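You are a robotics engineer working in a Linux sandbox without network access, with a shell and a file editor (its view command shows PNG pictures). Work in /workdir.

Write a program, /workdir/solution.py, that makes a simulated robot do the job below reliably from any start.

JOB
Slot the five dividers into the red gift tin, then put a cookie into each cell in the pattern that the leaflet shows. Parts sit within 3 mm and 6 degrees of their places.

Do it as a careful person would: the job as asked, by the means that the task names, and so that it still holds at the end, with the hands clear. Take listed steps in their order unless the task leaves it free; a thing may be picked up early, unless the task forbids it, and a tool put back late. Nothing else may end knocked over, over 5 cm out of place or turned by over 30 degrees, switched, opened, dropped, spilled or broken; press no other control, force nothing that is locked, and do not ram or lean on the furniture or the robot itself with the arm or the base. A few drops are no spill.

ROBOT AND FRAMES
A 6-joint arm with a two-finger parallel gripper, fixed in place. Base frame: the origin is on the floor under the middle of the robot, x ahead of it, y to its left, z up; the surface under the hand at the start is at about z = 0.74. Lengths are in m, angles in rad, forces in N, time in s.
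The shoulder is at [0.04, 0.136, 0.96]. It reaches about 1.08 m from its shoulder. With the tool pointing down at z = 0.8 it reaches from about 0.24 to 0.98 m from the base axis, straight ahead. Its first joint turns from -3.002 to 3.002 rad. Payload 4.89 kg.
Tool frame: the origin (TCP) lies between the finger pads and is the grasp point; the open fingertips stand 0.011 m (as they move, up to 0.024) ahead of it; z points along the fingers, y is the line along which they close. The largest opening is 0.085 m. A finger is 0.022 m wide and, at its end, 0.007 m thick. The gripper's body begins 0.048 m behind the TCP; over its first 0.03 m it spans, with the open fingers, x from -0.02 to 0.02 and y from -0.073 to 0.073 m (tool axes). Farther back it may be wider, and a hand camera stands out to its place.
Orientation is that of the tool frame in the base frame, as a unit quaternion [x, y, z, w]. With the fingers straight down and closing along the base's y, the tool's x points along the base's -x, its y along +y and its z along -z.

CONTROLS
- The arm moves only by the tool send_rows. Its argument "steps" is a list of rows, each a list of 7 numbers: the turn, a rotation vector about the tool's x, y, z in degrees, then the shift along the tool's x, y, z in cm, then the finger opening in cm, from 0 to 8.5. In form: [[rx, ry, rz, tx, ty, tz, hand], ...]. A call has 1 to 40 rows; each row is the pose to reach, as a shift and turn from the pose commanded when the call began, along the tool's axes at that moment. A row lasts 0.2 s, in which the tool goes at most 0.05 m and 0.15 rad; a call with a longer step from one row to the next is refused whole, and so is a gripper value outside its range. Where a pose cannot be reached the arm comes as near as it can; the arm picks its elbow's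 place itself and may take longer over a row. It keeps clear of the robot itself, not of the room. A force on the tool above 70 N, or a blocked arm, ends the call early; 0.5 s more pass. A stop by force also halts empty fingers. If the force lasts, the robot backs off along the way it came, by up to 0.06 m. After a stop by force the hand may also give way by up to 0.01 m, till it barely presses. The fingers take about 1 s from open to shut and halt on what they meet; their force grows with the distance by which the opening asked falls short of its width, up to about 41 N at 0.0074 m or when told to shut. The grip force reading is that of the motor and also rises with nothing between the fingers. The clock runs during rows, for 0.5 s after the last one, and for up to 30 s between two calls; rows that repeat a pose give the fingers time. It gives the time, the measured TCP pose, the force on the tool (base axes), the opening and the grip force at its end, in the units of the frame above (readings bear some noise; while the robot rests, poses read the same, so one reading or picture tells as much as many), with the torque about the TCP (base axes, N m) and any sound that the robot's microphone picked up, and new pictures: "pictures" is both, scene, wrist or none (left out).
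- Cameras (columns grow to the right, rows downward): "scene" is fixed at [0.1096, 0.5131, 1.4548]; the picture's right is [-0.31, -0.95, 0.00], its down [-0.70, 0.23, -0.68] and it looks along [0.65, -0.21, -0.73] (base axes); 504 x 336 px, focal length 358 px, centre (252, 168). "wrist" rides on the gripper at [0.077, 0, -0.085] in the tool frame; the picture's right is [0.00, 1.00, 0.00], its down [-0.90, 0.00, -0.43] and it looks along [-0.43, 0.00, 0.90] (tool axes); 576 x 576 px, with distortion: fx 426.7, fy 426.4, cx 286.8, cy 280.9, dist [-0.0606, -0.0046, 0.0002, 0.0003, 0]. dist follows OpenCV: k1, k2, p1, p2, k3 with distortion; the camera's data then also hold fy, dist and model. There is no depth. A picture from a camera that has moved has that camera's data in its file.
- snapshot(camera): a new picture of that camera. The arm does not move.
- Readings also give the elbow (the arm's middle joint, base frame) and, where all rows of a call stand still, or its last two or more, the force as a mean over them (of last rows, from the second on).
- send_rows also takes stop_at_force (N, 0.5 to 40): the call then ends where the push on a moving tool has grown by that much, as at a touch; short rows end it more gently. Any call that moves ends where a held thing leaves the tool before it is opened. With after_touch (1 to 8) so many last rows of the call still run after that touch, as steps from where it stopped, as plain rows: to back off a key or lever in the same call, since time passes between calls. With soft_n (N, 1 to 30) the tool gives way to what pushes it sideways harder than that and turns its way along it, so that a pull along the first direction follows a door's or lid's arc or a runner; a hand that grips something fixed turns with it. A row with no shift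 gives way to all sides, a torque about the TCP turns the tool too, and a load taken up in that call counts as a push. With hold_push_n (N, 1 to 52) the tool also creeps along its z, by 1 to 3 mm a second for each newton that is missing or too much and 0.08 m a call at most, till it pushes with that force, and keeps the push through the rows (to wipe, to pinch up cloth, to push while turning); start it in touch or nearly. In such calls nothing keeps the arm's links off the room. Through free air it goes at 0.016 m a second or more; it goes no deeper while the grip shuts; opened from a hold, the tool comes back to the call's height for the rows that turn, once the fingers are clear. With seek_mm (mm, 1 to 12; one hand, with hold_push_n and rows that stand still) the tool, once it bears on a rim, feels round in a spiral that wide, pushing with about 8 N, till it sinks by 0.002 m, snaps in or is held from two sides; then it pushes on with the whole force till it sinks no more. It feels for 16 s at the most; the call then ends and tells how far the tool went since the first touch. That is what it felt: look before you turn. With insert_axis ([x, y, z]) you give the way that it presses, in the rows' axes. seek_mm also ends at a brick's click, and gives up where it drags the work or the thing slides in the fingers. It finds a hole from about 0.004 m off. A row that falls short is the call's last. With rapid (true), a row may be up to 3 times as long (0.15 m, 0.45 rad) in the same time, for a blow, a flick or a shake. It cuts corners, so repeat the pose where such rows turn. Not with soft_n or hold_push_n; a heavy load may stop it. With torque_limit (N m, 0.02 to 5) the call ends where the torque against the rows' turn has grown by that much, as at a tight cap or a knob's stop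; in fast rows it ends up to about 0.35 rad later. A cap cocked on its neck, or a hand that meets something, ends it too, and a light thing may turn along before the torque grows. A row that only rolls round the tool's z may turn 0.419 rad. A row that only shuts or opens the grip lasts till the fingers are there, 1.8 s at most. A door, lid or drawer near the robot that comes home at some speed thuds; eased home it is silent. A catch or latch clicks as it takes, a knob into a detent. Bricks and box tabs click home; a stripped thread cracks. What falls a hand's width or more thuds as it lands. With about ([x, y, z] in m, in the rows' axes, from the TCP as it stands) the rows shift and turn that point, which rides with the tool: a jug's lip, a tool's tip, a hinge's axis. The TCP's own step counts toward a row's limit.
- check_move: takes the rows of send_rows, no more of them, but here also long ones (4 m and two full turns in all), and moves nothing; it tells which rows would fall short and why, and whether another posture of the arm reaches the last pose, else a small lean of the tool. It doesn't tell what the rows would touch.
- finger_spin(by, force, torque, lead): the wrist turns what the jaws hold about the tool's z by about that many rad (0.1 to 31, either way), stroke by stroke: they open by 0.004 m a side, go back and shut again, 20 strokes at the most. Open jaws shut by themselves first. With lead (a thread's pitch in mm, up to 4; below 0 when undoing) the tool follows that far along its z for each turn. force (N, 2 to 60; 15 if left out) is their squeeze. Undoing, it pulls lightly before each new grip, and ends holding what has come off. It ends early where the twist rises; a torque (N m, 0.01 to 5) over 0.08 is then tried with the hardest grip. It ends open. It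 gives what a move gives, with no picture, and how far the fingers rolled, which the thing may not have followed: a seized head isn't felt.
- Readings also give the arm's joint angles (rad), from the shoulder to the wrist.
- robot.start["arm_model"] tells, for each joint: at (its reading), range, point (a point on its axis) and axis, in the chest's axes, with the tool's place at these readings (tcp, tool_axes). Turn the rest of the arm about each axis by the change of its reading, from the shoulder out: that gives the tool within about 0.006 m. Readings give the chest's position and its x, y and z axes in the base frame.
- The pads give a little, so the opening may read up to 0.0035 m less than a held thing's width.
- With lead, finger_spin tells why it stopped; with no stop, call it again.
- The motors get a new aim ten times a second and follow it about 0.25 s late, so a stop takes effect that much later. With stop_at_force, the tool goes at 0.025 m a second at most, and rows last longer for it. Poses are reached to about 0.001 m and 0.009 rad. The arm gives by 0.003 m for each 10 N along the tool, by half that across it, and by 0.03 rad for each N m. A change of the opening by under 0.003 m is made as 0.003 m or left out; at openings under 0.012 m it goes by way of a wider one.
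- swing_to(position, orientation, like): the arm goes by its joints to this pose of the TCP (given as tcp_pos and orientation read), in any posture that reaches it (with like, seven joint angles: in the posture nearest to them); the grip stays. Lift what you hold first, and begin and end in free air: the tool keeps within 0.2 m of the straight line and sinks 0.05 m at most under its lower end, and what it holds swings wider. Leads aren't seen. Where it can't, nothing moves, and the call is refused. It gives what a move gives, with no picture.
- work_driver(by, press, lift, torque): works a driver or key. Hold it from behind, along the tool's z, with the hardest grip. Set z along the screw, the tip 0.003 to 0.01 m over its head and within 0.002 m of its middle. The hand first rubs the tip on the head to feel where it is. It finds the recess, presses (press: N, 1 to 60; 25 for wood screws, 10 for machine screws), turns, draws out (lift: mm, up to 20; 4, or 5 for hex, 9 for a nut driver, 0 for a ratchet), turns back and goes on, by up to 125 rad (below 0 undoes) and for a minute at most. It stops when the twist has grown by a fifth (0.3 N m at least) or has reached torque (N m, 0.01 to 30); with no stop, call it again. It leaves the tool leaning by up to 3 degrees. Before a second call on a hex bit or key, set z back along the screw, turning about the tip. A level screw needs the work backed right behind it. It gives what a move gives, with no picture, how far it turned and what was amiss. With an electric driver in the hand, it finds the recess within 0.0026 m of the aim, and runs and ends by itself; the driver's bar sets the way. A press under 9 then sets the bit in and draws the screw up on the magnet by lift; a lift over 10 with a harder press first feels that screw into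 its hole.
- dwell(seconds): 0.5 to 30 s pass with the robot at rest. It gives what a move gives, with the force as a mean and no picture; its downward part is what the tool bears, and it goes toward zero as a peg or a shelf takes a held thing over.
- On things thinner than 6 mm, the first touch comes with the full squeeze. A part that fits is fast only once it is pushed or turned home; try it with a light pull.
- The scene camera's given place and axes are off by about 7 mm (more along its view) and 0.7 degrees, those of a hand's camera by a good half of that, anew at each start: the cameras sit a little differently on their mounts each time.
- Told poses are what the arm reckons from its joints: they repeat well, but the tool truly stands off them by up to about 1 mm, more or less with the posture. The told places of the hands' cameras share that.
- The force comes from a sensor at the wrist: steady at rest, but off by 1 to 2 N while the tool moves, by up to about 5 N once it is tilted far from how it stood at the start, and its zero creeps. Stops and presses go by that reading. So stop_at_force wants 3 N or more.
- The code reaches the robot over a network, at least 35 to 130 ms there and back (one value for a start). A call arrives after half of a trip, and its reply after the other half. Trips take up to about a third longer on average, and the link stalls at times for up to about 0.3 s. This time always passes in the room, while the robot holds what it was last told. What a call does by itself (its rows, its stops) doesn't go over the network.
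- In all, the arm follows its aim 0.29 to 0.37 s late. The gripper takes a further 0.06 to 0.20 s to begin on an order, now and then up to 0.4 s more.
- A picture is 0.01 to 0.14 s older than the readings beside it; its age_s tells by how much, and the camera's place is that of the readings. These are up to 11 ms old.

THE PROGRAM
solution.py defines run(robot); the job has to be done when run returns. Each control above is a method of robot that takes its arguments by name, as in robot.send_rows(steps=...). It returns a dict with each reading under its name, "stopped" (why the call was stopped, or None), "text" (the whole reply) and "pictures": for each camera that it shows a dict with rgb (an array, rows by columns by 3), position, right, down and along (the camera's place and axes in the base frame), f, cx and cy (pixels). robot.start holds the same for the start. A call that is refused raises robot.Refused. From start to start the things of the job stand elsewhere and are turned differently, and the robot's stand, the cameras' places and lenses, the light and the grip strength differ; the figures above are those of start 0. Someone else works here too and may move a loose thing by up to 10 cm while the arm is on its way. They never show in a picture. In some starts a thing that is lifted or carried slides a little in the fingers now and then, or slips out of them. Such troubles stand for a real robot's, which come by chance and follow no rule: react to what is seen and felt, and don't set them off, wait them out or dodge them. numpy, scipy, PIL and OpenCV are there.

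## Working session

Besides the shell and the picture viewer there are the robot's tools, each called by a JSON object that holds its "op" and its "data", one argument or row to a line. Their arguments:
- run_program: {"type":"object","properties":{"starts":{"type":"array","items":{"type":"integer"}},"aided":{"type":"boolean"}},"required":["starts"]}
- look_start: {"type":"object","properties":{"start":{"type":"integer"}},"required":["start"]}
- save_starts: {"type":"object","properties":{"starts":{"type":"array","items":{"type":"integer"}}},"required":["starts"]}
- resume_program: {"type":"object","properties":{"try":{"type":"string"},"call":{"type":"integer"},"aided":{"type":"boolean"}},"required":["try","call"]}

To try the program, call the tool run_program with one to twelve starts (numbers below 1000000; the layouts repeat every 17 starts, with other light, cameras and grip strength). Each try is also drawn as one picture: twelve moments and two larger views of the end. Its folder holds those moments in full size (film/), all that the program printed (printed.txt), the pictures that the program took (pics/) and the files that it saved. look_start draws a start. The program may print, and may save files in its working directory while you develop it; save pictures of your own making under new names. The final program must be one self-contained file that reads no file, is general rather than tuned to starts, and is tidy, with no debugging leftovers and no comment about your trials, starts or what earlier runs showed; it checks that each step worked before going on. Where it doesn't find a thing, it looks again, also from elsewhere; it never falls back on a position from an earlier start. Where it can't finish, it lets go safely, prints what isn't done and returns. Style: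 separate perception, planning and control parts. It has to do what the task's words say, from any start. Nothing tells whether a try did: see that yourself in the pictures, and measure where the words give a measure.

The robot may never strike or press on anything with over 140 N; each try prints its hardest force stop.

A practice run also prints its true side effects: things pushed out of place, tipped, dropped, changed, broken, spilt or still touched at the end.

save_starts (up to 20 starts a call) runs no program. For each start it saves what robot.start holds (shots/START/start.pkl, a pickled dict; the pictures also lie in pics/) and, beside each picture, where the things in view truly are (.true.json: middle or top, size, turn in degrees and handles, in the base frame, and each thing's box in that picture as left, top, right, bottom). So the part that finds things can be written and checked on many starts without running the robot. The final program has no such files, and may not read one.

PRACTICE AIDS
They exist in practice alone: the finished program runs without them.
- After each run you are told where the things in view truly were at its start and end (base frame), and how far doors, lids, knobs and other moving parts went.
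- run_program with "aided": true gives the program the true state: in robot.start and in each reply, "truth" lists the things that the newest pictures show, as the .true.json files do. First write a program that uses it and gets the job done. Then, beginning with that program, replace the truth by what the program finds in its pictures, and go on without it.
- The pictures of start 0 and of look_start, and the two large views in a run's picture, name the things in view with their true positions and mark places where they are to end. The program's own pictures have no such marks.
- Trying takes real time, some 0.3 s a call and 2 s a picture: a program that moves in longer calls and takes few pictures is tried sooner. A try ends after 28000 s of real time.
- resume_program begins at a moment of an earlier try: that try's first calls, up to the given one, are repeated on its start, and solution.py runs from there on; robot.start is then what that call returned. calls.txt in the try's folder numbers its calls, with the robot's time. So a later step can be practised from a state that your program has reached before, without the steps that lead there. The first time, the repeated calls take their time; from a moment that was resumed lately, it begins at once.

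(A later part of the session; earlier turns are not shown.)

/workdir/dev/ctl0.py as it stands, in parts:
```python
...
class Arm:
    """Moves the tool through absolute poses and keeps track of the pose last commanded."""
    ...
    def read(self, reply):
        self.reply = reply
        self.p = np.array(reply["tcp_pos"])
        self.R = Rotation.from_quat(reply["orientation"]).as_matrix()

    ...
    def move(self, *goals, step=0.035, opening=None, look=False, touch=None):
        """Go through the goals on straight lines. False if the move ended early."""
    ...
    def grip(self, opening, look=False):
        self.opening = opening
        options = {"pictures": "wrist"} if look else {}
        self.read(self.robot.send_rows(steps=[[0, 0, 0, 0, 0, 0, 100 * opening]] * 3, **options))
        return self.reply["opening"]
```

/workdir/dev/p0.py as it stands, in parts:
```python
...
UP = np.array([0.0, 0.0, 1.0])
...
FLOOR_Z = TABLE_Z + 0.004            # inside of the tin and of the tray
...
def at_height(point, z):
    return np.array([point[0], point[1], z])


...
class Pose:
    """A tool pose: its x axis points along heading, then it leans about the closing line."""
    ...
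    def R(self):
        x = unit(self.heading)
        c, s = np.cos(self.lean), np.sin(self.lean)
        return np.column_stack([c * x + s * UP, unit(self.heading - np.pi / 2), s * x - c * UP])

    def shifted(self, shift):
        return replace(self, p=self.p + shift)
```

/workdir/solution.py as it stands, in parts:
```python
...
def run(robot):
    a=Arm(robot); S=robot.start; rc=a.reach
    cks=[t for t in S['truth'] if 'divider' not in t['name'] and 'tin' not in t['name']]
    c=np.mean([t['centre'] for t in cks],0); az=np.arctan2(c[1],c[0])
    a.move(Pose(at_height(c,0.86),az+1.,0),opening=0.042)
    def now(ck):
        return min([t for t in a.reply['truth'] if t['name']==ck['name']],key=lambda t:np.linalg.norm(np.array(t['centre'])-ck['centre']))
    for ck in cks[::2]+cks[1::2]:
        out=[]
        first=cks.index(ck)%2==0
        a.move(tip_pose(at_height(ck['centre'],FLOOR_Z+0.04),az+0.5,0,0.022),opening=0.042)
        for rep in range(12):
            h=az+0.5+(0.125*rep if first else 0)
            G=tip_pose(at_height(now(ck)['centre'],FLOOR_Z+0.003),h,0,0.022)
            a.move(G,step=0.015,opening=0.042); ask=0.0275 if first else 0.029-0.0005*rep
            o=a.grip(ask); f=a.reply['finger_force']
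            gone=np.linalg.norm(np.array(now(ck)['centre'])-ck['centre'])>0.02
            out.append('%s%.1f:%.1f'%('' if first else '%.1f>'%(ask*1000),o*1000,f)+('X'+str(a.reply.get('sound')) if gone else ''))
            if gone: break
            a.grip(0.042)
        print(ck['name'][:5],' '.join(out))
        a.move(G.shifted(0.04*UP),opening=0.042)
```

View /workdir/v/a.png

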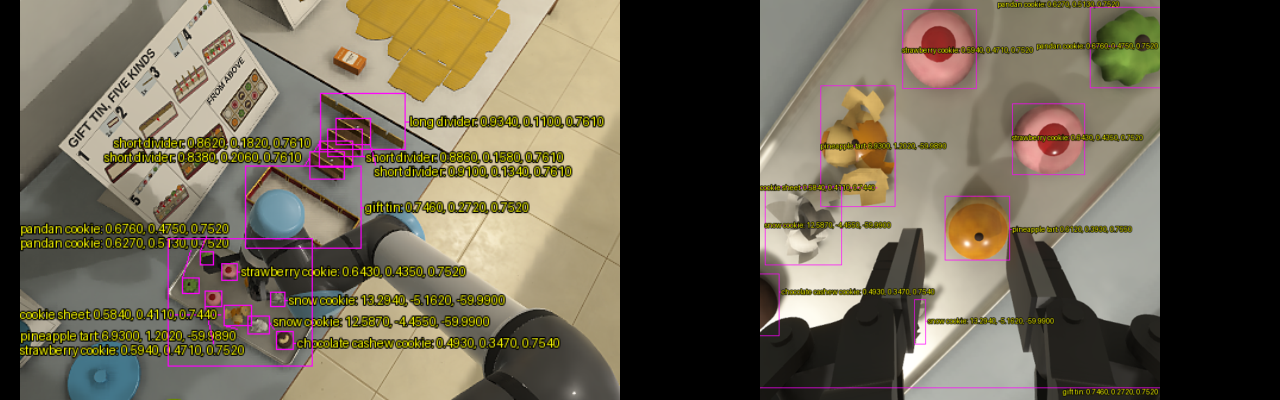

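{"op": "run_program", "data": {
  "starts": [9],
  "aided": true
}}

```text
start 9: the program ran to its end; ended at 522 s after 330 calls; force stops 0; side effects: gt tart broken; gt pandan broken; gt choc broken; gt snow broken; picture: runs/010_start9/film.png
truly, at the start (base frame, m): gift tin middle [0.746, 0.272, 0.752], turned 46.0 degrees; long divider middle [0.934, 0.11, 0.761], turned 45.0 degrees; short divider middle [0.838, 0.206, 0.761], turned 45.0 degrees; short divider middle [0.862, 0.182, 0.761], turned 45.0 degrees; short divider middle [0.886, 0.158, 0.761], turned 45.0 degrees; short divider middle [0.91, 0.134, 0.761], turned 45.0 degrees; pineapple tart middle [0.56, 0.43, 0.755], turned -106.0 degrees; pineapple tart middle [0.606, 0.393, 0.755], turned -137.0 degrees; pandan cookie middle [0.627, 0.513, 0.752], turned 60.0 degrees; pandan cookie middle [0.676, 0.475, 0.752], turned 15.0 degrees; chocolate cashew cookie middle [0.492, 0.347, 0.754], turned 113.0 degrees; chocolate cashew cookie middle [0.54, 0.309, 0.754], turned -154.0 degrees; strawberry cookie middle [0.594, 0.471, 0.752], turned 85.0 degrees; strawberry cookie middle [0.643, 0.435, 0.752], turned -120.0 degrees; snow cookie middle [0.527, 0.39, 0.754], turned 130.0 degrees; snow cookie middle [0.573, 0.348, 0.754], turned -2.0 degrees
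truly, at the end (base frame, m): gift tin middle [0.746, 0.272, 0.752], turned 46.0 degrees; long divider middle [0.934, 0.11, 0.761], turned 45.0 degrees; short divider middle [0.838, 0.206, 0.761], turned 45.0 degrees; short divider middle [0.862, 0.182, 0.761], turned 45.0 degrees; short divider middle [0.886, 0.158, 0.761], turned 45.0 degrees; short divider middle [0.91, 0.134, 0.761], turned 45.0 degrees; pineapple tart middle [6.93, 1.202, -59.989], turned -107.0 degrees; pineapple tart middle [0.612, 0.391, 0.755], turned -140.0 degrees; pandan cookie middle [0.633, 0.513, 0.752], turned 60.0 degrees; pandan cookie middle [9.051, -0.919, -59.992], turned 11.0 degrees; chocolate cashew cookie middle [0.499, 0.346, 0.754], turned 113.0 degrees; chocolate cashew cookie middle [10.465, -2.333, -59.99], turned -150.0 degrees; strawberry cookie middle [0.596, 0.471, 0.752], turned 85.0 degrees; strawberry cookie middle [0.652, 0.432, 0.752], turned -116.0 degrees; snow cookie middle [0.531, 0.39, 0.754], turned 130.0 degrees; snow cookie middle [0.574, 0.349, 0.754], turned 0.0 degrees
pinea 29.6:4.6 27.9:0.2XNone
panda 29.6:9.9 30.0:9.4 30.4:7.8 29.6:6.4 29.6:6.3 30.0:10.3 30.4:8.5 30.0:6.6 29.3:6.3 30.0:10.1 30.4:8.2 30.0:7.2
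choco 30.0:8.6 30.4:7.4 29.6:6.5 29.6:6.9 30.0:10.1 30.4:7.9 30.0:6.5 29.3:6.1 30.0:6.0 30.4:7.4 30.0:6.2 29.3:5.5
straw 29.6:5.1 30.0:7.3 29.6:6.4 28.9:4.2 29.6:5.2 30.0:7.8 29.6:7.2 29.3:4.2 29.6:5.6 30.0:9.8 30.0:7.5 29.3:6.0
snow  29.6:3.9 28.9:2.1 29.6:4.9 30.0:4.7 29.6:4.4 28.9:2.2 29.6:4.9 29.6:5.1 29.6:4.4 28.9:1.9 29.3:4.4 29.6:4.8
pinea 29.0>29.6:1.0 28.5>29.6:2.1 28.0>29.6:3.4 27.5>29.6:4.9 27.0>29.6:6.5 26.5>29.6:7.1 26.0>29.6:10.6 25.5>29.6:14.1 25.0>29.6:14.8 24.5>29.6:18.4 24.0>29.6:18.9 23.5>29.3:22.0
panda 29.0>30.0:3.3 28.5>30.0:3.0 28.0>30.0:6.8 27.5>30.0:7.2 27.0>30.0:10.5 26.5>30.0:11.1 26.0>30.0:14.1 25.5>30.0:18.0 25.0>30.0:18.0 24.5>22.7:0.0XNone
choco 29.0>30.0:1.9 28.5>30.0:3.1 28.0>30.0:7.2 27.5>30.0:7.2 27.0>30.0:7.2 26.5>30.0:10.2 26.0>29.6:14.0 25.5>24.1:0.1XNone
straw 29.0>29.3:1.1 28.5>29.3:3.0 28.0>29.3:3.3 27.5>29.3:4.5 27.0>28.9:6.6 26.5>28.9:7.5 26.0>28.9:13.1 25.5>28.9:14.2 25.0>28.9:14.3 24.5>28.9:18.2 24.0>28.9:21.7 23.5>28.9:22.1
snow  29.0>29.3:0.8 28.5>29.3:2.7 28.0>29.3:3.3 27.5>29.3:3.9 27.0>29.3:6.9 26.5>29.3:7.1 26.0>29.3:10.6 25.5>29.3:14.3 25.0>29.3:14.7 24.5>29.3:18.5 24.0>29.3:18.1 23.5>29.3:21.8
```

```bash
cd /workdir; cat > dev/exp1.py <<'EOF'
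def tip_pose(pt,h,a,ahead):
    P=Pose(np.array(pt,float),h,a); return P.shifted(-ahead*P.R[:,2])
STRATS={'A':[27.5],'B':[28.5],'C':[31.5,28.3],'D':[31.5,28.3,25.2]}
def run(robot):
    a=Arm(robot); S=robot.start; rc=a.reach; rng=np.random.default_rng(1)
    cks=[t for t in S['truth'] if 'divider' not in t['name'] and 'tin' not in t['name']]
    pair='AC' if S['tcp_pos'][0]<0.2 else 'BD'
    c=np.mean([t['centre'] for t in cks],0); az=np.arctan2(c[1],c[0])
    a.move(Pose(at_height(c,0.86),az+1.,0),opening=0.042)
    def now(ck):
        return min([t for t in a.reply['truth'] if t['name']==ck['name']],key=lambda t:np.linalg.norm(np.array(t['centre'])-ck['centre']))
    for ck in cks[::2]+cks[1::2]:
        out=[]
        st=pair[cks.index(ck)%2]
        a.move(tip_pose(at_height(ck['centre'],FLOOR_Z+0.04),az+0.5,0,0.022),opening=0.042)
        for rep in range(40):
            h=az+0.5+rng.uniform(0,1)
            here=np.array(now(ck)['centre']); back=np.clip((np.array(ck['centre'])-here)*0.3,-0.001,0.001)
            G=tip_pose(at_height(here+back+rng.normal(0,0.0005,3),FLOOR_Z+0.004),h,0,0.022)
            a.move(G,step=0.015,opening=0.042)
            rows=[[0,0,0,0,0,0,o/10] for o in STRATS[st] for _ in range(2)]
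            a.read(robot.send_rows(steps=rows)); f=a.reply['finger_force']
            gone=np.linalg.norm(np.array(now(ck)['centre'])-ck['centre'])>0.03
            if gone: break
            out.append(f); a.grip(0.042)
        print(st,ck['name'][:5],'BROKE' if gone else 'ok',len(out),np.percentile(out or [0],[0,50,100]))
        a.move(G.shifted(0.04*UP),opening=0.042)
EOF
cat dev/p0.py dev/ctl0.py dev/exp1.py > solution.py
```

```text
(no output)
```

{"op": "run_program", "data": {
  "starts": [9,0],
  "aided": true
}}

```text
start 9: the program ran to its end; ended at 1653 s after 981 calls; force stops 0; side effects: gt tart broken; gt tart broken; gt berry broken; gt snow broken; gt snow broken; picture: runs/011_start9/film.png
truly, at the start (base frame, m): gift tin middle [0.746, 0.272, 0.752], turned 46.0 degrees; long divider middle [0.934, 0.11, 0.761], turned 45.0 degrees; short divider middle [0.838, 0.206, 0.761], turned 45.0 degrees; short divider middle [0.862, 0.182, 0.761], turned 45.0 degrees; short divider middle [0.886, 0.158, 0.761], turned 45.0 degrees; short divider middle [0.91, 0.134, 0.761], turned 45.0 degrees; pineapple tart middle [0.56, 0.43, 0.755], turned -106.0 degrees; pineapple tart middle [0.606, 0.393, 0.755], turned -137.0 degrees; pandan cookie middle [0.627, 0.513, 0.752], turned 60.0 degrees; pandan cookie middle [0.676, 0.475, 0.752], turned 15.0 degrees; chocolate cashew cookie middle [0.492, 0.347, 0.754], turned 113.0 degrees; chocolate cashew cookie middle [0.54, 0.309, 0.754], turned -154.0 degrees; strawberry cookie middle [0.594, 0.471, 0.752], turned 85.0 degrees; strawberry cookie middle [0.643, 0.435, 0.752], turned -120.0 degrees; snow cookie middle [0.527, 0.39, 0.754], turned 130.0 degrees; snow cookie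 middle [0.573, 0.348, 0.754], turned -2.0 degrees
truly, at the end (base frame, m): gift tin middle [0.746, 0.272, 0.752], turned 46.0 degrees; long divider middle [0.934, 0.11, 0.761], turned 45.0 degrees; short divider middle [0.838, 0.206, 0.761], turned 45.0 degrees; short divider middle [0.862, 0.182, 0.761], turned 45.0 degrees; short divider middle [0.886, 0.158, 0.761], turned 45.0 degrees; short divider middle [0.91, 0.134, 0.761], turned 45.0 degrees; pineapple tart middle [6.93, 1.202, -59.989], turned -107.0 degrees; pineapple tart middle [7.637, 0.495, -59.989], turned -137.0 degrees; pandan cookie middle [0.627, 0.512, 0.752], turned 55.0 degrees; pandan cookie middle [0.677, 0.473, 0.752], turned 16.0 degrees; chocolate cashew cookie middle [0.494, 0.345, 0.754], turned 110.0 degrees; chocolate cashew cookie middle [0.541, 0.31, 0.754], turned -155.0 degrees; strawberry cookie middle [0.595, 0.47, 0.752], turned 82.0 degrees; strawberry cookie middle [0.645, 0.435, 0.752], turned -120.0 degrees; snow cookie middle [12.586, -4.455, -59.99], turned 128.0 degrees; snow cookie middle [0.574, 0.349, 0.754], turned -4.0 degrees
A pinea BROKE 7 [2.2 4.3 5.1]
A panda ok 40 [ 4.6  6.8 10.4]
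A choco ok 40 [ 4.4   6.95 10.  ]
A straw ok 40 [ 4.1   6.15 10.2 ]
A snow  BROKE 28 [1.3 5.3 9.5]
C pinea BROKE 3 [2.9 3.  3.7]
C panda ok 40 [1.8  3.85 5.4 ]
C choco ok 40 [1.5  3.95 5.6 ]
C straw ok 40 [ 0.6   3.65 36.6 ]
C snow  ok 40 [ 0.1  2.8 34.1]

start 0: the program ran to its end; ended at 1783 s after 1011 calls; force stops 0; side effects: gt choc broken; gt choc broken; gt berry broken; gt berry broken; gt snow broken; picture: runs/011_start0/film.png
truly, at the start (base frame, m): gift tin middle [0.661, 0.398, 0.752], turned 50.0 degrees; long divider middle [0.899, 0.145, 0.761], turned 45.0 degrees; short divider middle [0.803, 0.241, 0.761], turned 45.0 degrees; short divider middle [0.827, 0.217, 0.761], turned 45.0 degrees; short divider middle [0.851, 0.193, 0.761], turned 45.0 degrees; short divider middle [0.875, 0.169, 0.761], turned 45.0 degrees; pineapple tart middle [0.498, 0.551, 0.755], turned -113.0 degrees; pineapple tart middle [0.54, 0.509, 0.755], turned -144.0 degrees; pandan cookie middle [0.576, 0.625, 0.752], turned 53.0 degrees; pandan cookie middle [0.62, 0.582, 0.752], turned 8.0 degrees; chocolate cashew cookie middle [0.422, 0.477, 0.754], turned 106.0 degrees; chocolate cashew cookie middle [0.464, 0.434, 0.754], turned -161.0 degrees; strawberry cookie middle [0.537, 0.588, 0.752], turned 78.0 degrees; strawberry cookie middle [0.581, 0.546, 0.752], turned -127.0 degrees; snow cookie middle [0.461, 0.516, 0.754], turned 123.0 degrees; snow cookie middle [0.501, 0.469, 0.754], turned -9.0 degrees
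truly, at the end (base frame, m): gift tin middle [0.661, 0.398, 0.752], turned 50.0 degrees; long divider middle [0.899, 0.145, 0.761], turned 45.0 degrees; short divider middle [0.803, 0.241, 0.761], turned 45.0 degrees; short divider middle [0.827, 0.217, 0.761], turned 45.0 degrees; short divider middle [0.851, 0.193, 0.761], turned 45.0 degrees; short divider middle [0.875, 0.169, 0.761], turned 45.0 degrees; pineapple tart middle [0.499, 0.552, 0.755], turned -115.0 degrees; pineapple tart middle [0.543, 0.51, 0.755], turned -146.0 degrees; pandan cookie middle [0.578, 0.625, 0.752], turned 50.0 degrees; pandan cookie middle [0.622, 0.584, 0.752], turned 4.0 degrees; chocolate cashew cookie middle [9.723, -1.591, -59.99], turned 106.0 degrees; chocolate cashew cookie middle [0.469, 0.435, 0.754], turned -162.0 degrees; strawberry cookie middle [11.137, -3.005, -59.992], turned 78.0 degrees; strawberry cookie middle [0.584, 0.547, 0.752], turned -125.0 degrees; snow cookie middle [12.551, -4.419, -59.99], turned 122.0 degrees; snow cookie middle [0.503, 0.472, 0.754], turned -8.0 degrees
B pinea ok 40 [0.  1.6 3.8]
B panda ok 40 [1.1 4.1 5.5]
B choco BROKE 13 [1.6 3.8 5.2]
B straw BROKE 9 [1.7 4.1 5.5]
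B snow  BROKE 26 [0.2 1.9 4.2]
D pinea ok 40 [12.5 16.1 17.8]
D panda ok 40 [16.7 17.8 22. ]
D choco ok 40 [16.4 18.3 21.9]
D straw ok 40 [14.5  17.55 21.1 ]
D snow  ok 40 [13.2 17.1 18.7]
```

```bash
cd /workdir; sed -n '14,30p' runs/011_start9/calls.txt | tr '\n' ';'; cat > solution.py <<'EOF'
import numpy as np
def run(robot):
    S=robot.start
    def show(tag,d): print(tag,d['time_s'],d['opening'],d['finger_force'],d['wrist_force'],[t['centre'] for t in d['truth'] if 'pine' in t['name']][0],d['stopped'])
    show('start',S)
    d=robot.send_rows(steps=[[0,0,0,0,0,0,2.75]]); show('one row',d); print(d['text'])
    d=robot.send_rows(steps=[[0,0,0,0,0,0,2.75]]); show('one row',d)
EOF
```

```text
14 25.6 s send_rows;15 26.9 s send_rows;16 28.5 s send_rows;17 30.2 s send_rows;18 32.2 s send_rows;19 33.5 s send_rows;20 35.3 s send_rows;21 36.6 s send_rows;22 38.0 s send_rows;23 39.8 s send_rows;24 42.1 s send_rows;25 43.7 s send_rows;26 45.0 s send_rows;27 46.8 s send_rows;28 49.0 s send_rows;29 50.3 s send_rows;30 52.1 s send_rows;
```

{"op": "resume_program", "data": {
  "try": "runs/011_start9",
  "call": 24,
  "aided": true
}}

```text
start 9: the program ran to its end; ended at 45 s after 2 calls; force stops 0; side effects: gt tart broken; picture: runs/012_start9/film.png
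truly, at the start (base frame, m): gift tin middle [0.746, 0.272, 0.752], turned 46.0 degrees; long divider middle [0.934, 0.11, 0.761], turned 45.0 degrees; short divider middle [0.838, 0.206, 0.761], turned 45.0 degrees; short divider middle [0.862, 0.182, 0.761], turned 45.0 degrees; short divider middle [0.886, 0.158, 0.761], turned 45.0 degrees; short divider middle [0.91, 0.134, 0.761], turned 45.0 degrees; pineapple tart middle [0.56, 0.43, 0.755], turned -106.0 degrees; pineapple tart middle [0.606, 0.393, 0.755], turned -137.0 degrees; pandan cookie middle [0.627, 0.513, 0.752], turned 60.0 degrees; pandan cookie middle [0.676, 0.475, 0.752], turned 15.0 degrees; chocolate cashew cookie middle [0.492, 0.347, 0.754], turned 113.0 degrees; chocolate cashew cookie middle [0.54, 0.309, 0.754], turned -154.0 degrees; strawberry cookie middle [0.594, 0.471, 0.752], turned 85.0 degrees; strawberry cookie middle [0.643, 0.435, 0.752], turned -120.0 degrees; snow cookie middle [0.527, 0.39, 0.754], turned 130.0 degrees; snow cookie middle [0.573, 0.348, 0.754], turned -2.0 degrees
truly, at the end (base frame, m): gift tin middle [0.746, 0.272, 0.752], turned 46.0 degrees; long divider middle [0.934, 0.11, 0.761], turned 45.0 degrees; short divider middle [0.838, 0.206, 0.761], turned 45.0 degrees; short divider middle [0.862, 0.182, 0.761], turned 45.0 degrees; short divider middle [0.886, 0.158, 0.761], turned 45.0 degrees; short divider middle [0.91, 0.134, 0.761], turned 45.0 degrees; pineapple tart middle [6.93, 1.202, -59.989], turned -107.0 degrees; pineapple tart middle [0.606, 0.393, 0.755], turned -137.0 degrees; pandan cookie middle [0.627, 0.513, 0.752], turned 60.0 degrees; chocolate cashew cookie middle [0.492, 0.347, 0.754], turned 113.0 degrees; chocolate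 cashew cookie middle [0.54, 0.309, 0.754], turned -154.0 degrees; strawberry cookie middle [0.594, 0.471, 0.752], turned 85.0 degrees; strawberry cookie middle [0.643, 0.435, 0.752], turned -120.0 degrees; snow cookie middle [0.527, 0.39, 0.754], turned 130.0 degrees; snow cookie middle [0.573, 0.348, 0.754], turned -2.0 degrees; cookie sheet middle [0.584, 0.411, 0.744], turned -39.0 degrees
start 42.1 0.042 0.1 [0.5, -0.3, 0.5] [0.56, 0.429, 0.755] None
one row 43.7 0.0264 0.1 [0.8, -0.4, 0.6] [6.93, 1.202, -59.989] stopped in row 1: the held thing left the tool; the commanded pose is now the measured one
time_s: 43.7
tcp_pos: [0.5601, 0.4305, 0.7698]
orientation: [0.804, 0.595, 0.0, 0.001]
wrist_force: [0.8, -0.4, 0.6]
mean force: [0.72, -0.4, 0.46]
torque: [0.07, 0.11, 0.0]
opening: 0.0264
finger_force: 0.1
joint angles: [0.508, 0.684, 0.0, 1.672, 2.358, 1.573, 2.375]
elbow: [0.292, 0.1371, 1.289]
joints allow a turn about the tool's z of: [0.698, -5.411]
chest position: [0.0001, -0.0, 0.96]
chest axes: [[1.0, 0.0, 0.0], [0.0, 1.0, 0.0], [0.0, 0.0, 1.0]]
heard: crash
stopped in row 1: the held thing left the tool; the commanded pose is now the measured one
one row 44.6 0.0276 0.1 [0.5, -0.6, 0.4] [6.93, 1.202, -59.989] None
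```

```bash
cd /workdir; cat > solution.py <<'EOF'
import numpy as np
def run(robot):
    S=robot.start
    def show(tag,d): print(tag,d['time_s'],d['opening'],d['finger_force'],d['wrist_force'],[t['centre'] for t in d['truth'] if 'pine' in t['name']][0],d['stopped'])
    show('start',S)
    d=robot.dwell(seconds=2.3)
    for o in (3.3,3.0,2.7):
        d=robot.send_rows(steps=[[0,0,0,0,0,0,o]],pictures='wrist'); show(o,d)
EOF
```

```text
(no output)
```

{"op": "resume_program", "data": {
  "try": "runs/011_start9",
  "call": 24,
  "aided": true
}}

```text
start 9: the program ran to its end; ended at 50 s after 4 calls; force stops 0; side effects: gt tart is still touched; picture: runs/013_start9/film.png
truly, at the start (base frame, m): gift tin middle [0.746, 0.272, 0.752], turned 46.0 degrees; long divider middle [0.934, 0.11, 0.761], turned 45.0 degrees; short divider middle [0.838, 0.206, 0.761], turned 45.0 degrees; short divider middle [0.862, 0.182, 0.761], turned 45.0 degrees; short divider middle [0.886, 0.158, 0.761], turned 45.0 degrees; short divider middle [0.91, 0.134, 0.761], turned 45.0 degrees; pineapple tart middle [0.56, 0.43, 0.755], turned -106.0 degrees; pineapple tart middle [0.606, 0.393, 0.755], turned -137.0 degrees; pandan cookie middle [0.627, 0.513, 0.752], turned 60.0 degrees; pandan cookie middle [0.676, 0.475, 0.752], turned 15.0 degrees; chocolate cashew cookie middle [0.492, 0.347, 0.754], turned 113.0 degrees; chocolate cashew cookie middle [0.54, 0.309, 0.754], turned -154.0 degrees; strawberry cookie middle [0.594, 0.471, 0.752], turned 85.0 degrees; strawberry cookie middle [0.643, 0.435, 0.752], turned -120.0 degrees; snow cookie middle [0.527, 0.39, 0.754], turned 130.0 degrees; snow cookie middle [0.573, 0.348, 0.754],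 turned -2.0 degrees
truly, at the end (base frame, m): gift tin middle [0.746, 0.272, 0.752], turned 46.0 degrees; long divider middle [0.934, 0.11, 0.761], turned 45.0 degrees; short divider middle [0.838, 0.206, 0.761], turned 45.0 degrees; short divider middle [0.862, 0.182, 0.761], turned 45.0 degrees; short divider middle [0.886, 0.158, 0.761], turned 45.0 degrees; short divider middle [0.91, 0.134, 0.761], turned 45.0 degrees; pineapple tart middle [0.56, 0.429, 0.755], turned -107.0 degrees; pineapple tart middle [0.606, 0.393, 0.755], turned -137.0 degrees; pandan cookie middle [0.627, 0.513, 0.752], turned 60.0 degrees; chocolate cashew cookie middle [0.492, 0.347, 0.754], turned 113.0 degrees; chocolate cashew cookie middle [0.54, 0.309, 0.754], turned -154.0 degrees; strawberry cookie middle [0.594, 0.471, 0.752], turned 85.0 degrees; strawberry cookie middle [0.643, 0.435, 0.752], turned -120.0 degrees; snow cookie middle [0.527, 0.39, 0.754], turned 130.0 degrees; snow cookie middle [0.573, 0.348, 0.754], turned -2.0 degrees; cookie sheet middle [0.584, 0.411, 0.744], turned -39.0 degrees
start 42.1 0.042 0.1 [0.5, -0.3, 0.5] [0.56, 0.429, 0.755] None
3.3 46.3 0.0328 0.1 [0.6, -0.4, 0.5] [0.56, 0.429, 0.755] None
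3.0 48.0 0.03 0.0 [0.7, -0.4, 0.3] [0.56, 0.429, 0.755] None
2.7 49.6 0.0289 5.0 [0.3, -0.1, 0.8] [0.56, 0.429, 0.755] None
```

```bash
cd /workdir; cat > solution.py <<'EOF'
import numpy as np
def run(robot):
    S=robot.start
    def show(tag,d): print(tag,d['time_s'],d['opening'],d['finger_force'],d['wrist_force'],[t['centre'] for t in d['truth'] if 'pine' in t['name']][0],d['stopped'])
    d=robot.dwell(seconds=2.3)
    for o in (4.6,4.2,2.75):
        d=robot.send_rows(steps=[[0,0,0,0,0,0,o]]); show(o,d)
EOF
```

```text
(no output)
```

{"op": "resume_program", "data": {
  "try": "runs/011_start9",
  "call": 24,
  "aided": true
}}

```text
start 9: the program ran to its end; ended at 49 s after 4 calls; force stops 0; side effects: gt tart is still touched; picture: runs/014_start9/film.png
truly, at the start (base frame, m): gift tin middle [0.746, 0.272, 0.752], turned 46.0 degrees; long divider middle [0.934, 0.11, 0.761], turned 45.0 degrees; short divider middle [0.838, 0.206, 0.761], turned 45.0 degrees; short divider middle [0.862, 0.182, 0.761], turned 45.0 degrees; short divider middle [0.886, 0.158, 0.761], turned 45.0 degrees; short divider middle [0.91, 0.134, 0.761], turned 45.0 degrees; pineapple tart middle [0.56, 0.43, 0.755], turned -106.0 degrees; pineapple tart middle [0.606, 0.393, 0.755], turned -137.0 degrees; pandan cookie middle [0.627, 0.513, 0.752], turned 60.0 degrees; pandan cookie middle [0.676, 0.475, 0.752], turned 15.0 degrees; chocolate cashew cookie middle [0.492, 0.347, 0.754], turned 113.0 degrees; chocolate cashew cookie middle [0.54, 0.309, 0.754], turned -154.0 degrees; strawberry cookie middle [0.594, 0.471, 0.752], turned 85.0 degrees; strawberry cookie middle [0.643, 0.435, 0.752], turned -120.0 degrees; snow cookie middle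 [0.527, 0.39, 0.754], turned 130.0 degrees; snow cookie middle [0.573, 0.348, 0.754], turned -2.0 degrees
truly, at the end (base frame, m): gift tin middle [0.746, 0.272, 0.752], turned 46.0 degrees; long divider middle [0.934, 0.11, 0.761], turned 45.0 degrees; short divider middle [0.838, 0.206, 0.761], turned 45.0 degrees; short divider middle [0.862, 0.182, 0.761], turned 45.0 degrees; short divider middle [0.886, 0.158, 0.761], turned 45.0 degrees; short divider middle [0.91, 0.134, 0.761], turned 45.0 degrees; pineapple tart middle [0.56, 0.429, 0.755], turned -107.0 degrees; pineapple tart middle [0.606, 0.393, 0.755], turned -137.0 degrees; pandan cookie middle [0.627, 0.513, 0.752], turned 60.0 degrees; chocolate cashew cookie middle [0.492, 0.347, 0.754], turned 113.0 degrees; chocolate cashew cookie middle [0.54, 0.309, 0.754], turned -154.0 degrees; strawberry cookie middle [0.594, 0.471, 0.752], turned 85.0 degrees; strawberry cookie middle [0.643, 0.435, 0.752], turned -120.0 degrees; snow cookie middle [0.527, 0.39, 0.754], turned 130.0 degrees; snow cookie middle [0.573, 0.348, 0.754], turned -2.0 degrees; cookie sheet middle [0.584, 0.411, 0.744], turned -39.0 degrees
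4.6 46.1 0.046 0.1 [0.7, -0.4, 0.5] [0.56, 0.429, 0.755] None
4.2 47.8 0.042 0.2 [0.5, -0.6, 0.4] [0.56, 0.429, 0.755] None
2.75 49.1 0.0289 2.7 [0.4, -0.3, 0.2] [0.56, 0.429, 0.755] None
```

```bash
cd /workdir; cat > solution.py <<'EOF'
import numpy as np
def run(robot):
    def show(tag,d): print(tag,d['time_s'],d['opening'],d['finger_force'],d['stopped'])
    d=robot.send_rows(steps=[[0,0,0,0,0,-3,4.2]]); show('lift',d)
    d=robot.send_rows(steps=[[0,0,0,0,0,0,2.75]]); show('grip',d)
    d=robot.send_rows(steps=[[0,0,0,0,0,0,2.75]]); show('grip',d)
    out=[]
    for i in range(70):
        t=robot.send_rows(steps=[[0,0,0,0,0,0,4.2]])['time_s']
        d=robot.send_rows(steps=[[0,0,0,0,0,0,2.75]]); out.append('%.1f/%.1f'%(d['opening']*1000,d['time_s']-t))
    print(' '.join(out))
EOF
```

```text
(no output)
```

{"op": "resume_program", "data": {
  "try": "runs/011_start9",
  "call": 24
}}

```text
start 9: the program ran to its end; ended at 228 s after 143 calls; force stops 0; side effects: none; picture: runs/015_start9/film.png
truly, at the start (base frame, m): gift tin middle [0.746, 0.272, 0.752], turned 46.0 degrees; long divider middle [0.934, 0.11, 0.761], turned 45.0 degrees; short divider middle [0.838, 0.206, 0.761], turned 45.0 degrees; short divider middle [0.862, 0.182, 0.761], turned 45.0 degrees; short divider middle [0.886, 0.158, 0.761], turned 45.0 degrees; short divider middle [0.91, 0.134, 0.761], turned 45.0 degrees; pineapple tart middle [0.56, 0.43, 0.755], turned -106.0 degrees; pineapple tart middle [0.606, 0.393, 0.755], turned -137.0 degrees; pandan cookie middle [0.627, 0.513, 0.752], turned 60.0 degrees; pandan cookie middle [0.676, 0.475, 0.752], turned 15.0 degrees; chocolate cashew cookie middle [0.492, 0.347, 0.754], turned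 113.0 degrees; chocolate cashew cookie middle [0.54, 0.309, 0.754], turned -154.0 degrees; strawberry cookie middle [0.594, 0.471, 0.752], turned 85.0 degrees; strawberry cookie middle [0.643, 0.435, 0.752], turned -120.0 degrees; snow cookie middle [0.527, 0.39, 0.754], turned 130.0 degrees; snow cookie middle [0.573, 0.348, 0.754], turned -2.0 degrees
truly, at the end (base frame, m): gift tin middle [0.746, 0.272, 0.752], turned 46.0 degrees; long divider middle [0.934, 0.11, 0.761], turned 45.0 degrees; short divider middle [0.838, 0.206, 0.761], turned 45.0 degrees; short divider middle [0.862, 0.182, 0.761], turned 45.0 degrees; short divider middle [0.886, 0.158, 0.761], turned 45.0 degrees; short divider middle [0.91, 0.134, 0.761], turned 45.0 degrees; pineapple tart middle [0.56, 0.429, 0.755], turned -107.0 degrees; pineapple tart middle [0.606, 0.393, 0.755], turned -137.0 degrees; pandan cookie middle [0.627, 0.513, 0.752], turned 60.0 degrees; chocolate cashew cookie middle [0.492, 0.347, 0.754], turned 113.0 degrees; chocolate cashew cookie middle [0.54, 0.309, 0.754], turned -154.0 degrees; strawberry cookie middle [0.594, 0.471, 0.752], turned 85.0 degrees; strawberry cookie middle [0.643, 0.435, 0.752], turned -120.0 degrees; snow cookie middle [0.527, 0.39, 0.754], turned 130.0 degrees; snow cookie middle [0.573, 0.348, 0.754], turned -2.0 degrees; cookie sheet middle [0.584, 0.411, 0.744], turned -39.0 degrees
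lift 43.1 0.042 0.1 None
grip 44.4 0.0279 0.0 None
grip 45.4 0.0279 0.0 None
27.9/1.3 27.9/1.1 27.9/1.3 27.9/1.3 27.9/1.3 27.9/1.3 27.9/1.4 27.9/1.3 27.9/1.3 27.9/1.4 27.9/1.4 27.9/1.2 27.6/1.4 27.6/1.2 27.6/1.4 27.6/1.4 27.6/1.3 27.6/1.3 27.6/1.3 27.6/1.1 27.6/1.3 27.6/1.3 27.6/1.3 27.6/1.3 27.6/1.4 27.6/1.4 27.6/1.2 27.6/1.2 27.6/1.4 27.6/1.4 27.6/1.2 27.6/1.4 27.6/1.1 27.6/1.4 27.6/1.1 27.6/1.3 27.6/1.3 27.6/1.3 27.6/1.3 27.6/1.5 27.6/1.3 27.6/1.4 27.6/1.4 27.6/1.4 27.6/1.2 27.6/1.2 27.6/1.4 27.6/1.4 27.6/1.4 27.6/1.2 27.6/1.1 27.6/1.1 27.6/1.3 27.6/1.3 27.6/1.3 27.6/1.3 27.6/1.3 27.6/1.3 27.6/1.3 27.6/1.3 27.6/1.3 27.6/1.4 27.6/1.2 27.6/1.4 27.6/1.4 27.6/1.4 27.6/1.4 27.6/1.4 27.6/1.4 27.6/1.3
```

```bash
cd /workdir; cat > dev/seq.py <<'EOF'
def run(robot):
    for o in SEQ:
        d=robot.dwell(seconds=2.3) if o=='w' else robot.send_rows(steps=[[0,0,0,0,0,0,o]])
        print(o,d['time_s'],d['opening'],d['finger_force'],d['stopped'],end=' | ')
EOF
(echo "SEQ=['w',2.75]"; cat dev/seq.py) > solution.py
```

```text
(no output)
```

{"op": "resume_program", "data": {
  "try": "runs/011_start9",
  "call": 24
}}

```text
start 9: the program ran to its end; ended at 46 s after 2 calls; force stops 0; side effects: gt tart is still touched; picture: runs/016_start9/film.png
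truly, at the start (base frame, m): gift tin middle [0.746, 0.272, 0.752], turned 46.0 degrees; long divider middle [0.934, 0.11, 0.761], turned 45.0 degrees; short divider middle [0.838, 0.206, 0.761], turned 45.0 degrees; short divider middle [0.862, 0.182, 0.761], turned 45.0 degrees; short divider middle [0.886, 0.158, 0.761], turned 45.0 degrees; short divider middle [0.91, 0.134, 0.761], turned 45.0 degrees; pineapple tart middle [0.56, 0.43, 0.755], turned -106.0 degrees; pineapple tart middle [0.606, 0.393, 0.755], turned -137.0 degrees; pandan cookie middle [0.627, 0.513, 0.752], turned 60.0 degrees; pandan cookie middle [0.676, 0.475, 0.752], turned 15.0 degrees; chocolate cashew cookie middle [0.492, 0.347, 0.754], turned 113.0 degrees; chocolate cashew cookie middle [0.54, 0.309, 0.754], turned -154.0 degrees; strawberry cookie middle [0.594, 0.471, 0.752], turned 85.0 degrees; strawberry cookie middle [0.643, 0.435, 0.752], turned -120.0 degrees; snow cookie middle [0.527, 0.39, 0.754], turned 130.0 degrees; snow cookie middle [0.573, 0.348, 0.754], turned -2.0 degrees
truly, at the end (base frame, m): gift tin middle [0.746, 0.272, 0.752], turned 46.0 degrees; long divider middle [0.934, 0.11, 0.761], turned 45.0 degrees; short divider middle [0.838, 0.206, 0.761], turned 45.0 degrees; short divider middle [0.862, 0.182, 0.761], turned 45.0 degrees; short divider middle [0.886, 0.158, 0.761], turned 45.0 degrees; short divider middle [0.91, 0.134, 0.761], turned 45.0 degrees; pineapple tart middle [0.56, 0.429, 0.755], turned -107.0 degrees; pineapple tart middle [0.606, 0.393, 0.755], turned -137.0 degrees; pandan cookie middle [0.627, 0.513, 0.752], turned 60.0 degrees; chocolate cashew cookie middle [0.492, 0.347, 0.754], turned 113.0 degrees; chocolate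 cashew cookie middle [0.54, 0.309, 0.754], turned -154.0 degrees; strawberry cookie middle [0.594, 0.471, 0.752], turned 85.0 degrees; strawberry cookie middle [0.643, 0.435, 0.752], turned -120.0 degrees; snow cookie middle [0.527, 0.39, 0.754], turned 130.0 degrees; snow cookie middle [0.573, 0.348, 0.754], turned -2.0 degrees; cookie sheet middle [0.584, 0.411, 0.744], turned -39.0 degrees
w 45.0 0.042 0.1 None | 2.75 46.3 0.0289 2.0 None |
```

```bash
cd /workdir; (echo "SEQ=[3.15,2.83]"; cat dev/seq.py) > solution.py
```

```text
(no output)
```

{"op": "resume_program", "data": {
  "try": "runs/011_start9",
  "call": 24
}}

```text
start 9: the program ran to its end; ended at 45 s after 2 calls; force stops 0; side effects: none; picture: runs/017_start9/film.png
truly, at the start (base frame, m): gift tin middle [0.746, 0.272, 0.752], turned 46.0 degrees; long divider middle [0.934, 0.11, 0.761], turned 45.0 degrees; short divider middle [0.838, 0.206, 0.761], turned 45.0 degrees; short divider middle [0.862, 0.182, 0.761], turned 45.0 degrees; short divider middle [0.886, 0.158, 0.761], turned 45.0 degrees; short divider middle [0.91, 0.134, 0.761], turned 45.0 degrees; pineapple tart middle [0.56, 0.43, 0.755], turned -106.0 degrees; pineapple tart middle [0.606, 0.393, 0.755], turned -137.0 degrees; pandan cookie middle [0.627, 0.513, 0.752], turned 60.0 degrees; pandan cookie middle [0.676, 0.475, 0.752], turned 15.0 degrees; chocolate cashew cookie middle [0.492, 0.347, 0.754], turned 113.0 degrees; chocolate cashew cookie middle [0.54, 0.309, 0.754], turned -154.0 degrees; strawberry cookie middle [0.594, 0.471, 0.752], turned 85.0 degrees; strawberry cookie middle [0.643, 0.435, 0.752], turned -120.0 degrees; snow cookie middle [0.527, 0.39, 0.754], turned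 130.0 degrees; snow cookie middle [0.573, 0.348, 0.754], turned -2.0 degrees
truly, at the end (base frame, m): gift tin middle [0.746, 0.272, 0.752], turned 46.0 degrees; long divider middle [0.934, 0.11, 0.761], turned 45.0 degrees; short divider middle [0.838, 0.206, 0.761], turned 45.0 degrees; short divider middle [0.862, 0.182, 0.761], turned 45.0 degrees; short divider middle [0.886, 0.158, 0.761], turned 45.0 degrees; short divider middle [0.91, 0.134, 0.761], turned 45.0 degrees; pineapple tart middle [0.56, 0.429, 0.755], turned -107.0 degrees; pineapple tart middle [0.606, 0.393, 0.755], turned -137.0 degrees; pandan cookie middle [0.627, 0.513, 0.752], turned 60.0 degrees; chocolate cashew cookie middle [0.492, 0.347, 0.754], turned 113.0 degrees; chocolate cashew cookie middle [0.54, 0.309, 0.754], turned -154.0 degrees; strawberry cookie middle [0.594, 0.471, 0.752], turned 85.0 degrees; strawberry cookie middle [0.643, 0.435, 0.752], turned -120.0 degrees; snow cookie middle [0.527, 0.39, 0.754], turned 130.0 degrees; snow cookie middle [0.573, 0.348, 0.754], turned -2.0 degrees; cookie sheet middle [0.584, 0.411, 0.744], turned -39.0 degrees
3.15 43.5 0.032 0.1 None | 2.83 45.1 0.0289 0.1 None |
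```

```bash
cd /workdir; cat > dev/exp1.py <<'EOF'
def tip_pose(pt,h,a,ahead):
    P=Pose(np.array(pt,float),h,a); return P.shifted(-ahead*P.R[:,2])
def run(robot):
    a=Arm(robot); S=robot.start; rc=a.reach; rng=np.random.default_rng(1)
    cks=[t for t in S['truth'] if 'divider' not in t['name'] and 'tin' not in t['name']]
    x=S['tcp_pos'][0]
    wide,steps=(42,[27]) if x>0.5 else (36.9,[33.6,30.3,27]) if x>0.25 else (33.5,[27]) if x>0.1 else (42,[38.25,34.5,30.75,27])
    c=np.mean([t['centre'] for t in cks],0); az=np.arctan2(c[1],c[0])
    a.move(Pose(at_height(c,0.86),az+1.,0),opening=0.042)
    def now(ck):
        return min([t for t in a.reply['truth'] if t['name']==ck['name']],key=lambda t:np.linalg.norm(np.array(t['centre'])-ck['centre']))
    n=0; fs=[]; ev=[]
    for ck in cks:
        P=tip_pose(at_height(ck['centre'],FLOOR_Z+0.04),az+0.5,0,0.022)
        a.move(P,opening=0.042); a.move(P.shifted(-0.036*UP),step=0.015)
        for rep in range(40):
            if n>=160: break
            off=rng.normal(0,0.03,2)*0
            t=robot.send_rows(steps=[[0,0,0,0,0,0,wide/10]])['time_s']
            a.read(robot.send_rows(steps=[[0,0,0,0,0,0,o/10] for o in steps])); f=a.reply['finger_force']; n+=1
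            gone=np.linalg.norm(np.array(now(ck)['centre'])-ck['centre'])>0.03
            if gone or f>13:
                r=a.reply; d=robot.dwell(seconds=1)
                ev.append((n,ck['name'][:4],gone,r['opening'],f,round(r['time_s']-t,1),d['opening'],d['finger_force']))
            else: fs.append((f,a.reply['time_s']-t))
            if gone: break
        a.grip(0.042); a.move(P)
        if n>=160: break
    print(wide,steps,n,np.percentile(fs,[0,50,90,100],axis=0).T.round(1).tolist(),ev)
EOF
cat dev/p0.py dev/ctl0.py dev/exp1.py > solution.py
```

```text
(no output)
```

{"op": "run_program", "data": {
  "starts": [0,13,9,4],
  "aided": true
}}

```text
start 0: the program ran to its end; ended at 476 s after 337 calls; force stops 0; side effects: none; picture: runs/018_start0/film.png
truly, at the start (base frame, m): gift tin middle [0.661, 0.398, 0.752], turned 50.0 degrees; long divider middle [0.899, 0.145, 0.761], turned 45.0 degrees; short divider middle [0.803, 0.241, 0.761], turned 45.0 degrees; short divider middle [0.827, 0.217, 0.761], turned 45.0 degrees; short divider middle [0.851, 0.193, 0.761], turned 45.0 degrees; short divider middle [0.875, 0.169, 0.761], turned 45.0 degrees; pineapple tart middle [0.498, 0.551, 0.755], turned -113.0 degrees; pineapple tart middle [0.54, 0.509, 0.755], turned -144.0 degrees; pandan cookie middle [0.576, 0.625, 0.752], turned 53.0 degrees; pandan cookie middle [0.62, 0.582, 0.752], turned 8.0 degrees; chocolate cashew cookie middle [0.422, 0.477, 0.754], turned 106.0 degrees; chocolate cashew cookie middle [0.464, 0.434, 0.754], turned -161.0 degrees; strawberry cookie middle [0.537, 0.588, 0.752], turned 78.0 degrees; strawberry cookie middle [0.581, 0.546, 0.752], turned -127.0 degrees; snow cookie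 middle [0.461, 0.516, 0.754], turned 123.0 degrees; snow cookie middle [0.501, 0.469, 0.754], turned -9.0 degrees
truly, at the end (base frame, m): gift tin middle [0.661, 0.398, 0.752], turned 50.0 degrees; short divider middle [0.803, 0.241, 0.761], turned 45.0 degrees; short divider middle [0.827, 0.217, 0.761], turned 45.0 degrees; pineapple tart middle [0.499, 0.552, 0.755], turned -111.0 degrees; pineapple tart middle [0.54, 0.509, 0.755], turned -143.0 degrees; pandan cookie middle [0.576, 0.624, 0.752], turned 45.0 degrees; pandan cookie middle [0.62, 0.582, 0.752], turned 10.0 degrees; chocolate cashew cookie middle [0.422, 0.477, 0.754], turned 106.0 degrees; chocolate cashew cookie middle [0.464, 0.434, 0.754], turned -161.0 degrees; strawberry cookie middle [0.538, 0.588, 0.752], turned 78.0 degrees; strawberry cookie middle [0.581, 0.546, 0.752], turned -127.0 degrees; snow cookie middle [0.461, 0.516, 0.754], turned 123.0 degrees; snow cookie middle [0.501, 0.469, 0.754], turned -9.0 degrees; cookie sheet middle [0.52, 0.53, 0.744], turned -46.0 degrees; knobbed lid middle [0.448, 0.716, 0.753], turned -45.0 degrees; dimpled insert middle [0.334, 0.603, 0.75], turned -45.0 degrees
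42 [27] 160 [[4.3, 8.1, 9.1, 10.6], [1.1, 1.4, 2.0, 2.5]] []

start 13: the program ran to its end; ended at 452 s after 337 calls; force stops 0; side effects: none; picture: runs/018_start13/film.png
truly, at the start (base frame, m): gift tin middle [0.696, 0.332, 0.752], turned 179.0 degrees; long divider middle [0.934, 0.18, 0.761], turned 45.0 degrees; short divider middle [0.838, 0.276, 0.761], turned 45.0 degrees; short divider middle [0.862, 0.252, 0.761], turned 45.0 degrees; short divider middle [0.886, 0.228, 0.761], turned 45.0 degrees; short divider middle [0.91, 0.204, 0.761], turned 45.0 degrees; pineapple tart middle [0.53, 0.543, 0.755], turned -105.0 degrees; pineapple tart middle [0.578, 0.507, 0.755], turned -135.0 degrees; pandan cookie middle [0.596, 0.627, 0.752], turned 61.0 degrees; pandan cookie middle [0.646, 0.591, 0.752], turned 16.0 degrees; chocolate cashew cookie middle [0.466, 0.458, 0.754], turned 114.0 degrees; chocolate cashew cookie middle [0.514, 0.422, 0.754], turned -152.0 degrees; strawberry cookie middle [0.564, 0.585, 0.752], turned 87.0 degrees; strawberry cookie middle [0.613, 0.55, 0.752], turned -119.0 degrees; snow cookie middle [0.499, 0.502, 0.754], turned 132.0 degrees; snow cookie middle [0.546, 0.462, 0.754], turned 0.0 degrees
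truly, at the end (base frame, m): gift tin middle [0.696, 0.332, 0.752], turned 179.0 degrees; long divider middle [0.934, 0.18, 0.761], turned 45.0 degrees; short divider middle [0.838, 0.276, 0.761], turned 45.0 degrees; short divider middle [0.862, 0.252, 0.761], turned 45.0 degrees; short divider middle [0.886, 0.228, 0.761], turned 45.0 degrees; short divider middle [0.91, 0.204, 0.761], turned 45.0 degrees; pineapple tart middle [0.53, 0.543, 0.755], turned -108.0 degrees; pineapple tart middle [0.548, 0.503, 0.755], turned -138.0 degrees; pandan cookie middle [0.597, 0.628, 0.752], turned 63.0 degrees; pandan cookie middle [0.646, 0.591, 0.752], turned 13.0 degrees; chocolate cashew cookie middle [0.466, 0.458, 0.754], turned 114.0 degrees; chocolate cashew cookie middle [0.514, 0.422, 0.754], turned -152.0 degrees; strawberry cookie middle [0.564, 0.585, 0.752], turned 87.0 degrees; strawberry cookie middle [0.613, 0.55, 0.752], turned -119.0 degrees; snow cookie middle [0.499, 0.502, 0.754], turned 132.0 degrees; snow cookie middle [0.546, 0.462, 0.754], turned 0.0 degrees
36.9 [33.6, 30.3, 27] 160 [[1.8, 4.9, 6.8, 9.5], [1.2, 1.3, 2.0, 2.3]] []

start 9: the program ran to its end; ended at 423 s after 337 calls; force stops 0; side effects: none; picture: runs/018_start9/film.png
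truly, at the start (base frame, m): gift tin middle [0.746, 0.272, 0.752], turned 46.0 degrees; long divider middle [0.934, 0.11, 0.761], turned 45.0 degrees; short divider middle [0.838, 0.206, 0.761], turned 45.0 degrees; short divider middle [0.862, 0.182, 0.761], turned 45.0 degrees; short divider middle [0.886, 0.158, 0.761], turned 45.0 degrees; short divider middle [0.91, 0.134, 0.761], turned 45.0 degrees; pineapple tart middle [0.56, 0.43, 0.755], turned -106.0 degrees; pineapple tart middle [0.606, 0.393, 0.755], turned -137.0 degrees; pandan cookie middle [0.627, 0.513, 0.752], turned 60.0 degrees; pandan cookie middle [0.676, 0.475, 0.752], turned 15.0 degrees; chocolate cashew cookie middle [0.492, 0.347, 0.754], turned 113.0 degrees; chocolate cashew cookie middle [0.54, 0.309, 0.754], turned -154.0 degrees; strawberry cookie middle [0.594, 0.471, 0.752], turned 85.0 degrees; strawberry cookie middle [0.643, 0.435, 0.752], turned -120.0 degrees; snow cookie middle [0.527, 0.39, 0.754], turned 130.0 degrees; snow cookie middle [0.573, 0.348, 0.754], turned -2.0 degrees
truly, at the end (base frame, m): gift tin middle [0.746, 0.272, 0.752], turned 46.0 degrees; long divider middle [0.934, 0.11, 0.761], turned 45.0 degrees; short divider middle [0.838, 0.206, 0.761], turned 45.0 degrees; short divider middle [0.862, 0.182, 0.761], turned 45.0 degrees; short divider middle [0.886, 0.158, 0.761], turned 45.0 degrees; short divider middle [0.91, 0.134, 0.761], turned 45.0 degrees; pineapple tart middle [0.56, 0.429, 0.755], turned -109.0 degrees; pineapple tart middle [0.607, 0.393, 0.755], turned -140.0 degrees; pandan cookie middle [0.628, 0.513, 0.752], turned 64.0 degrees; pandan cookie middle [0.676, 0.475, 0.752], turned 12.0 degrees; chocolate cashew cookie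 middle [0.493, 0.347, 0.754], turned 113.0 degrees; chocolate cashew cookie middle [0.54, 0.309, 0.754], turned -154.0 degrees; strawberry cookie middle [0.594, 0.471, 0.752], turned 85.0 degrees; strawberry cookie middle [0.643, 0.435, 0.752], turned -120.0 degrees; snow cookie middle [0.527, 0.39, 0.754], turned 130.0 degrees; snow cookie middle [0.573, 0.348, 0.754], turned -2.0 degrees
33.5 [27] 160 [[4.9, 8.9, 10.7, 11.6], [1.1, 1.2, 1.5, 2.1]] []

start 4: the program ran to its end; ended at 472 s after 337 calls; force stops 0; side effects: none; picture: runs/018_start4/film.png
truly, at the start (base frame, m): gift tin middle [0.625, 0.413, 0.752], turned 13.0 degrees; long divider middle [0.828, 0.216, 0.761], turned 45.0 degrees; short divider middle [0.732, 0.312, 0.761], turned 45.0 degrees; short divider middle [0.756, 0.288, 0.761], turned 45.0 degrees; short divider middle [0.78, 0.264, 0.761], turned 45.0 degrees; short divider middle [0.804, 0.24, 0.761], turned 45.0 degrees; pineapple tart middle [0.45, 0.622, 0.755], turned -112.0 degrees; pineapple tart middle [0.493, 0.581, 0.755], turned -143.0 degrees; pandan cookie middle [0.526, 0.698, 0.752], turned 54.0 degrees; pandan cookie middle [0.571, 0.655, 0.752], turned 9.0 degrees; chocolate cashew cookie middle [0.375, 0.547, 0.754], turned 107.0 degrees; chocolate cashew cookie middle [0.419, 0.504, 0.754], turned -159.0 degrees; strawberry cookie middle [0.489, 0.66, 0.752], turned 79.0 degrees; strawberry cookie middle [0.533, 0.619, 0.752], turned -126.0 degrees; snow cookie middle [0.414, 0.586, 0.754], turned 124.0 degrees; snow cookie middle [0.455, 0.54, 0.754], turned -8.0 degrees
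truly, at the end (base frame, m): gift tin middle [0.625, 0.413, 0.752], turned 13.0 degrees; long divider middle [0.828, 0.216, 0.761], turned 45.0 degrees; short divider middle [0.732, 0.312, 0.761], turned 45.0 degrees; short divider middle [0.756, 0.288, 0.761], turned 45.0 degrees; short divider middle [0.78, 0.264, 0.761], turned 45.0 degrees; short divider middle [0.804, 0.24, 0.761], turned 45.0 degrees; pineapple tart middle [0.449, 0.622, 0.755], turned -111.0 degrees; pineapple tart middle [0.493, 0.581, 0.755], turned -143.0 degrees; pandan cookie middle [0.526, 0.698, 0.752], turned 51.0 degrees; pandan cookie middle [0.571, 0.655, 0.752], turned 10.0 degrees; chocolate cashew cookie middle [0.375, 0.547, 0.754], turned 107.0 degrees; chocolate cashew cookie middle [0.419, 0.504, 0.754], turned -159.0 degrees; strawberry cookie middle [0.489, 0.66, 0.752], turned 79.0 degrees; strawberry cookie middle [0.533, 0.619, 0.752], turned -126.0 degrees; snow cookie middle [0.414, 0.586, 0.754], turned 124.0 degrees; snow cookie middle [0.455, 0.54, 0.754], turned -8.0 degrees
42 [38.25, 34.5, 30.75, 27] 160 [[4.2, 7.1, 8.1, 10.2], [1.4, 1.5, 1.7, 1.9]] []
```

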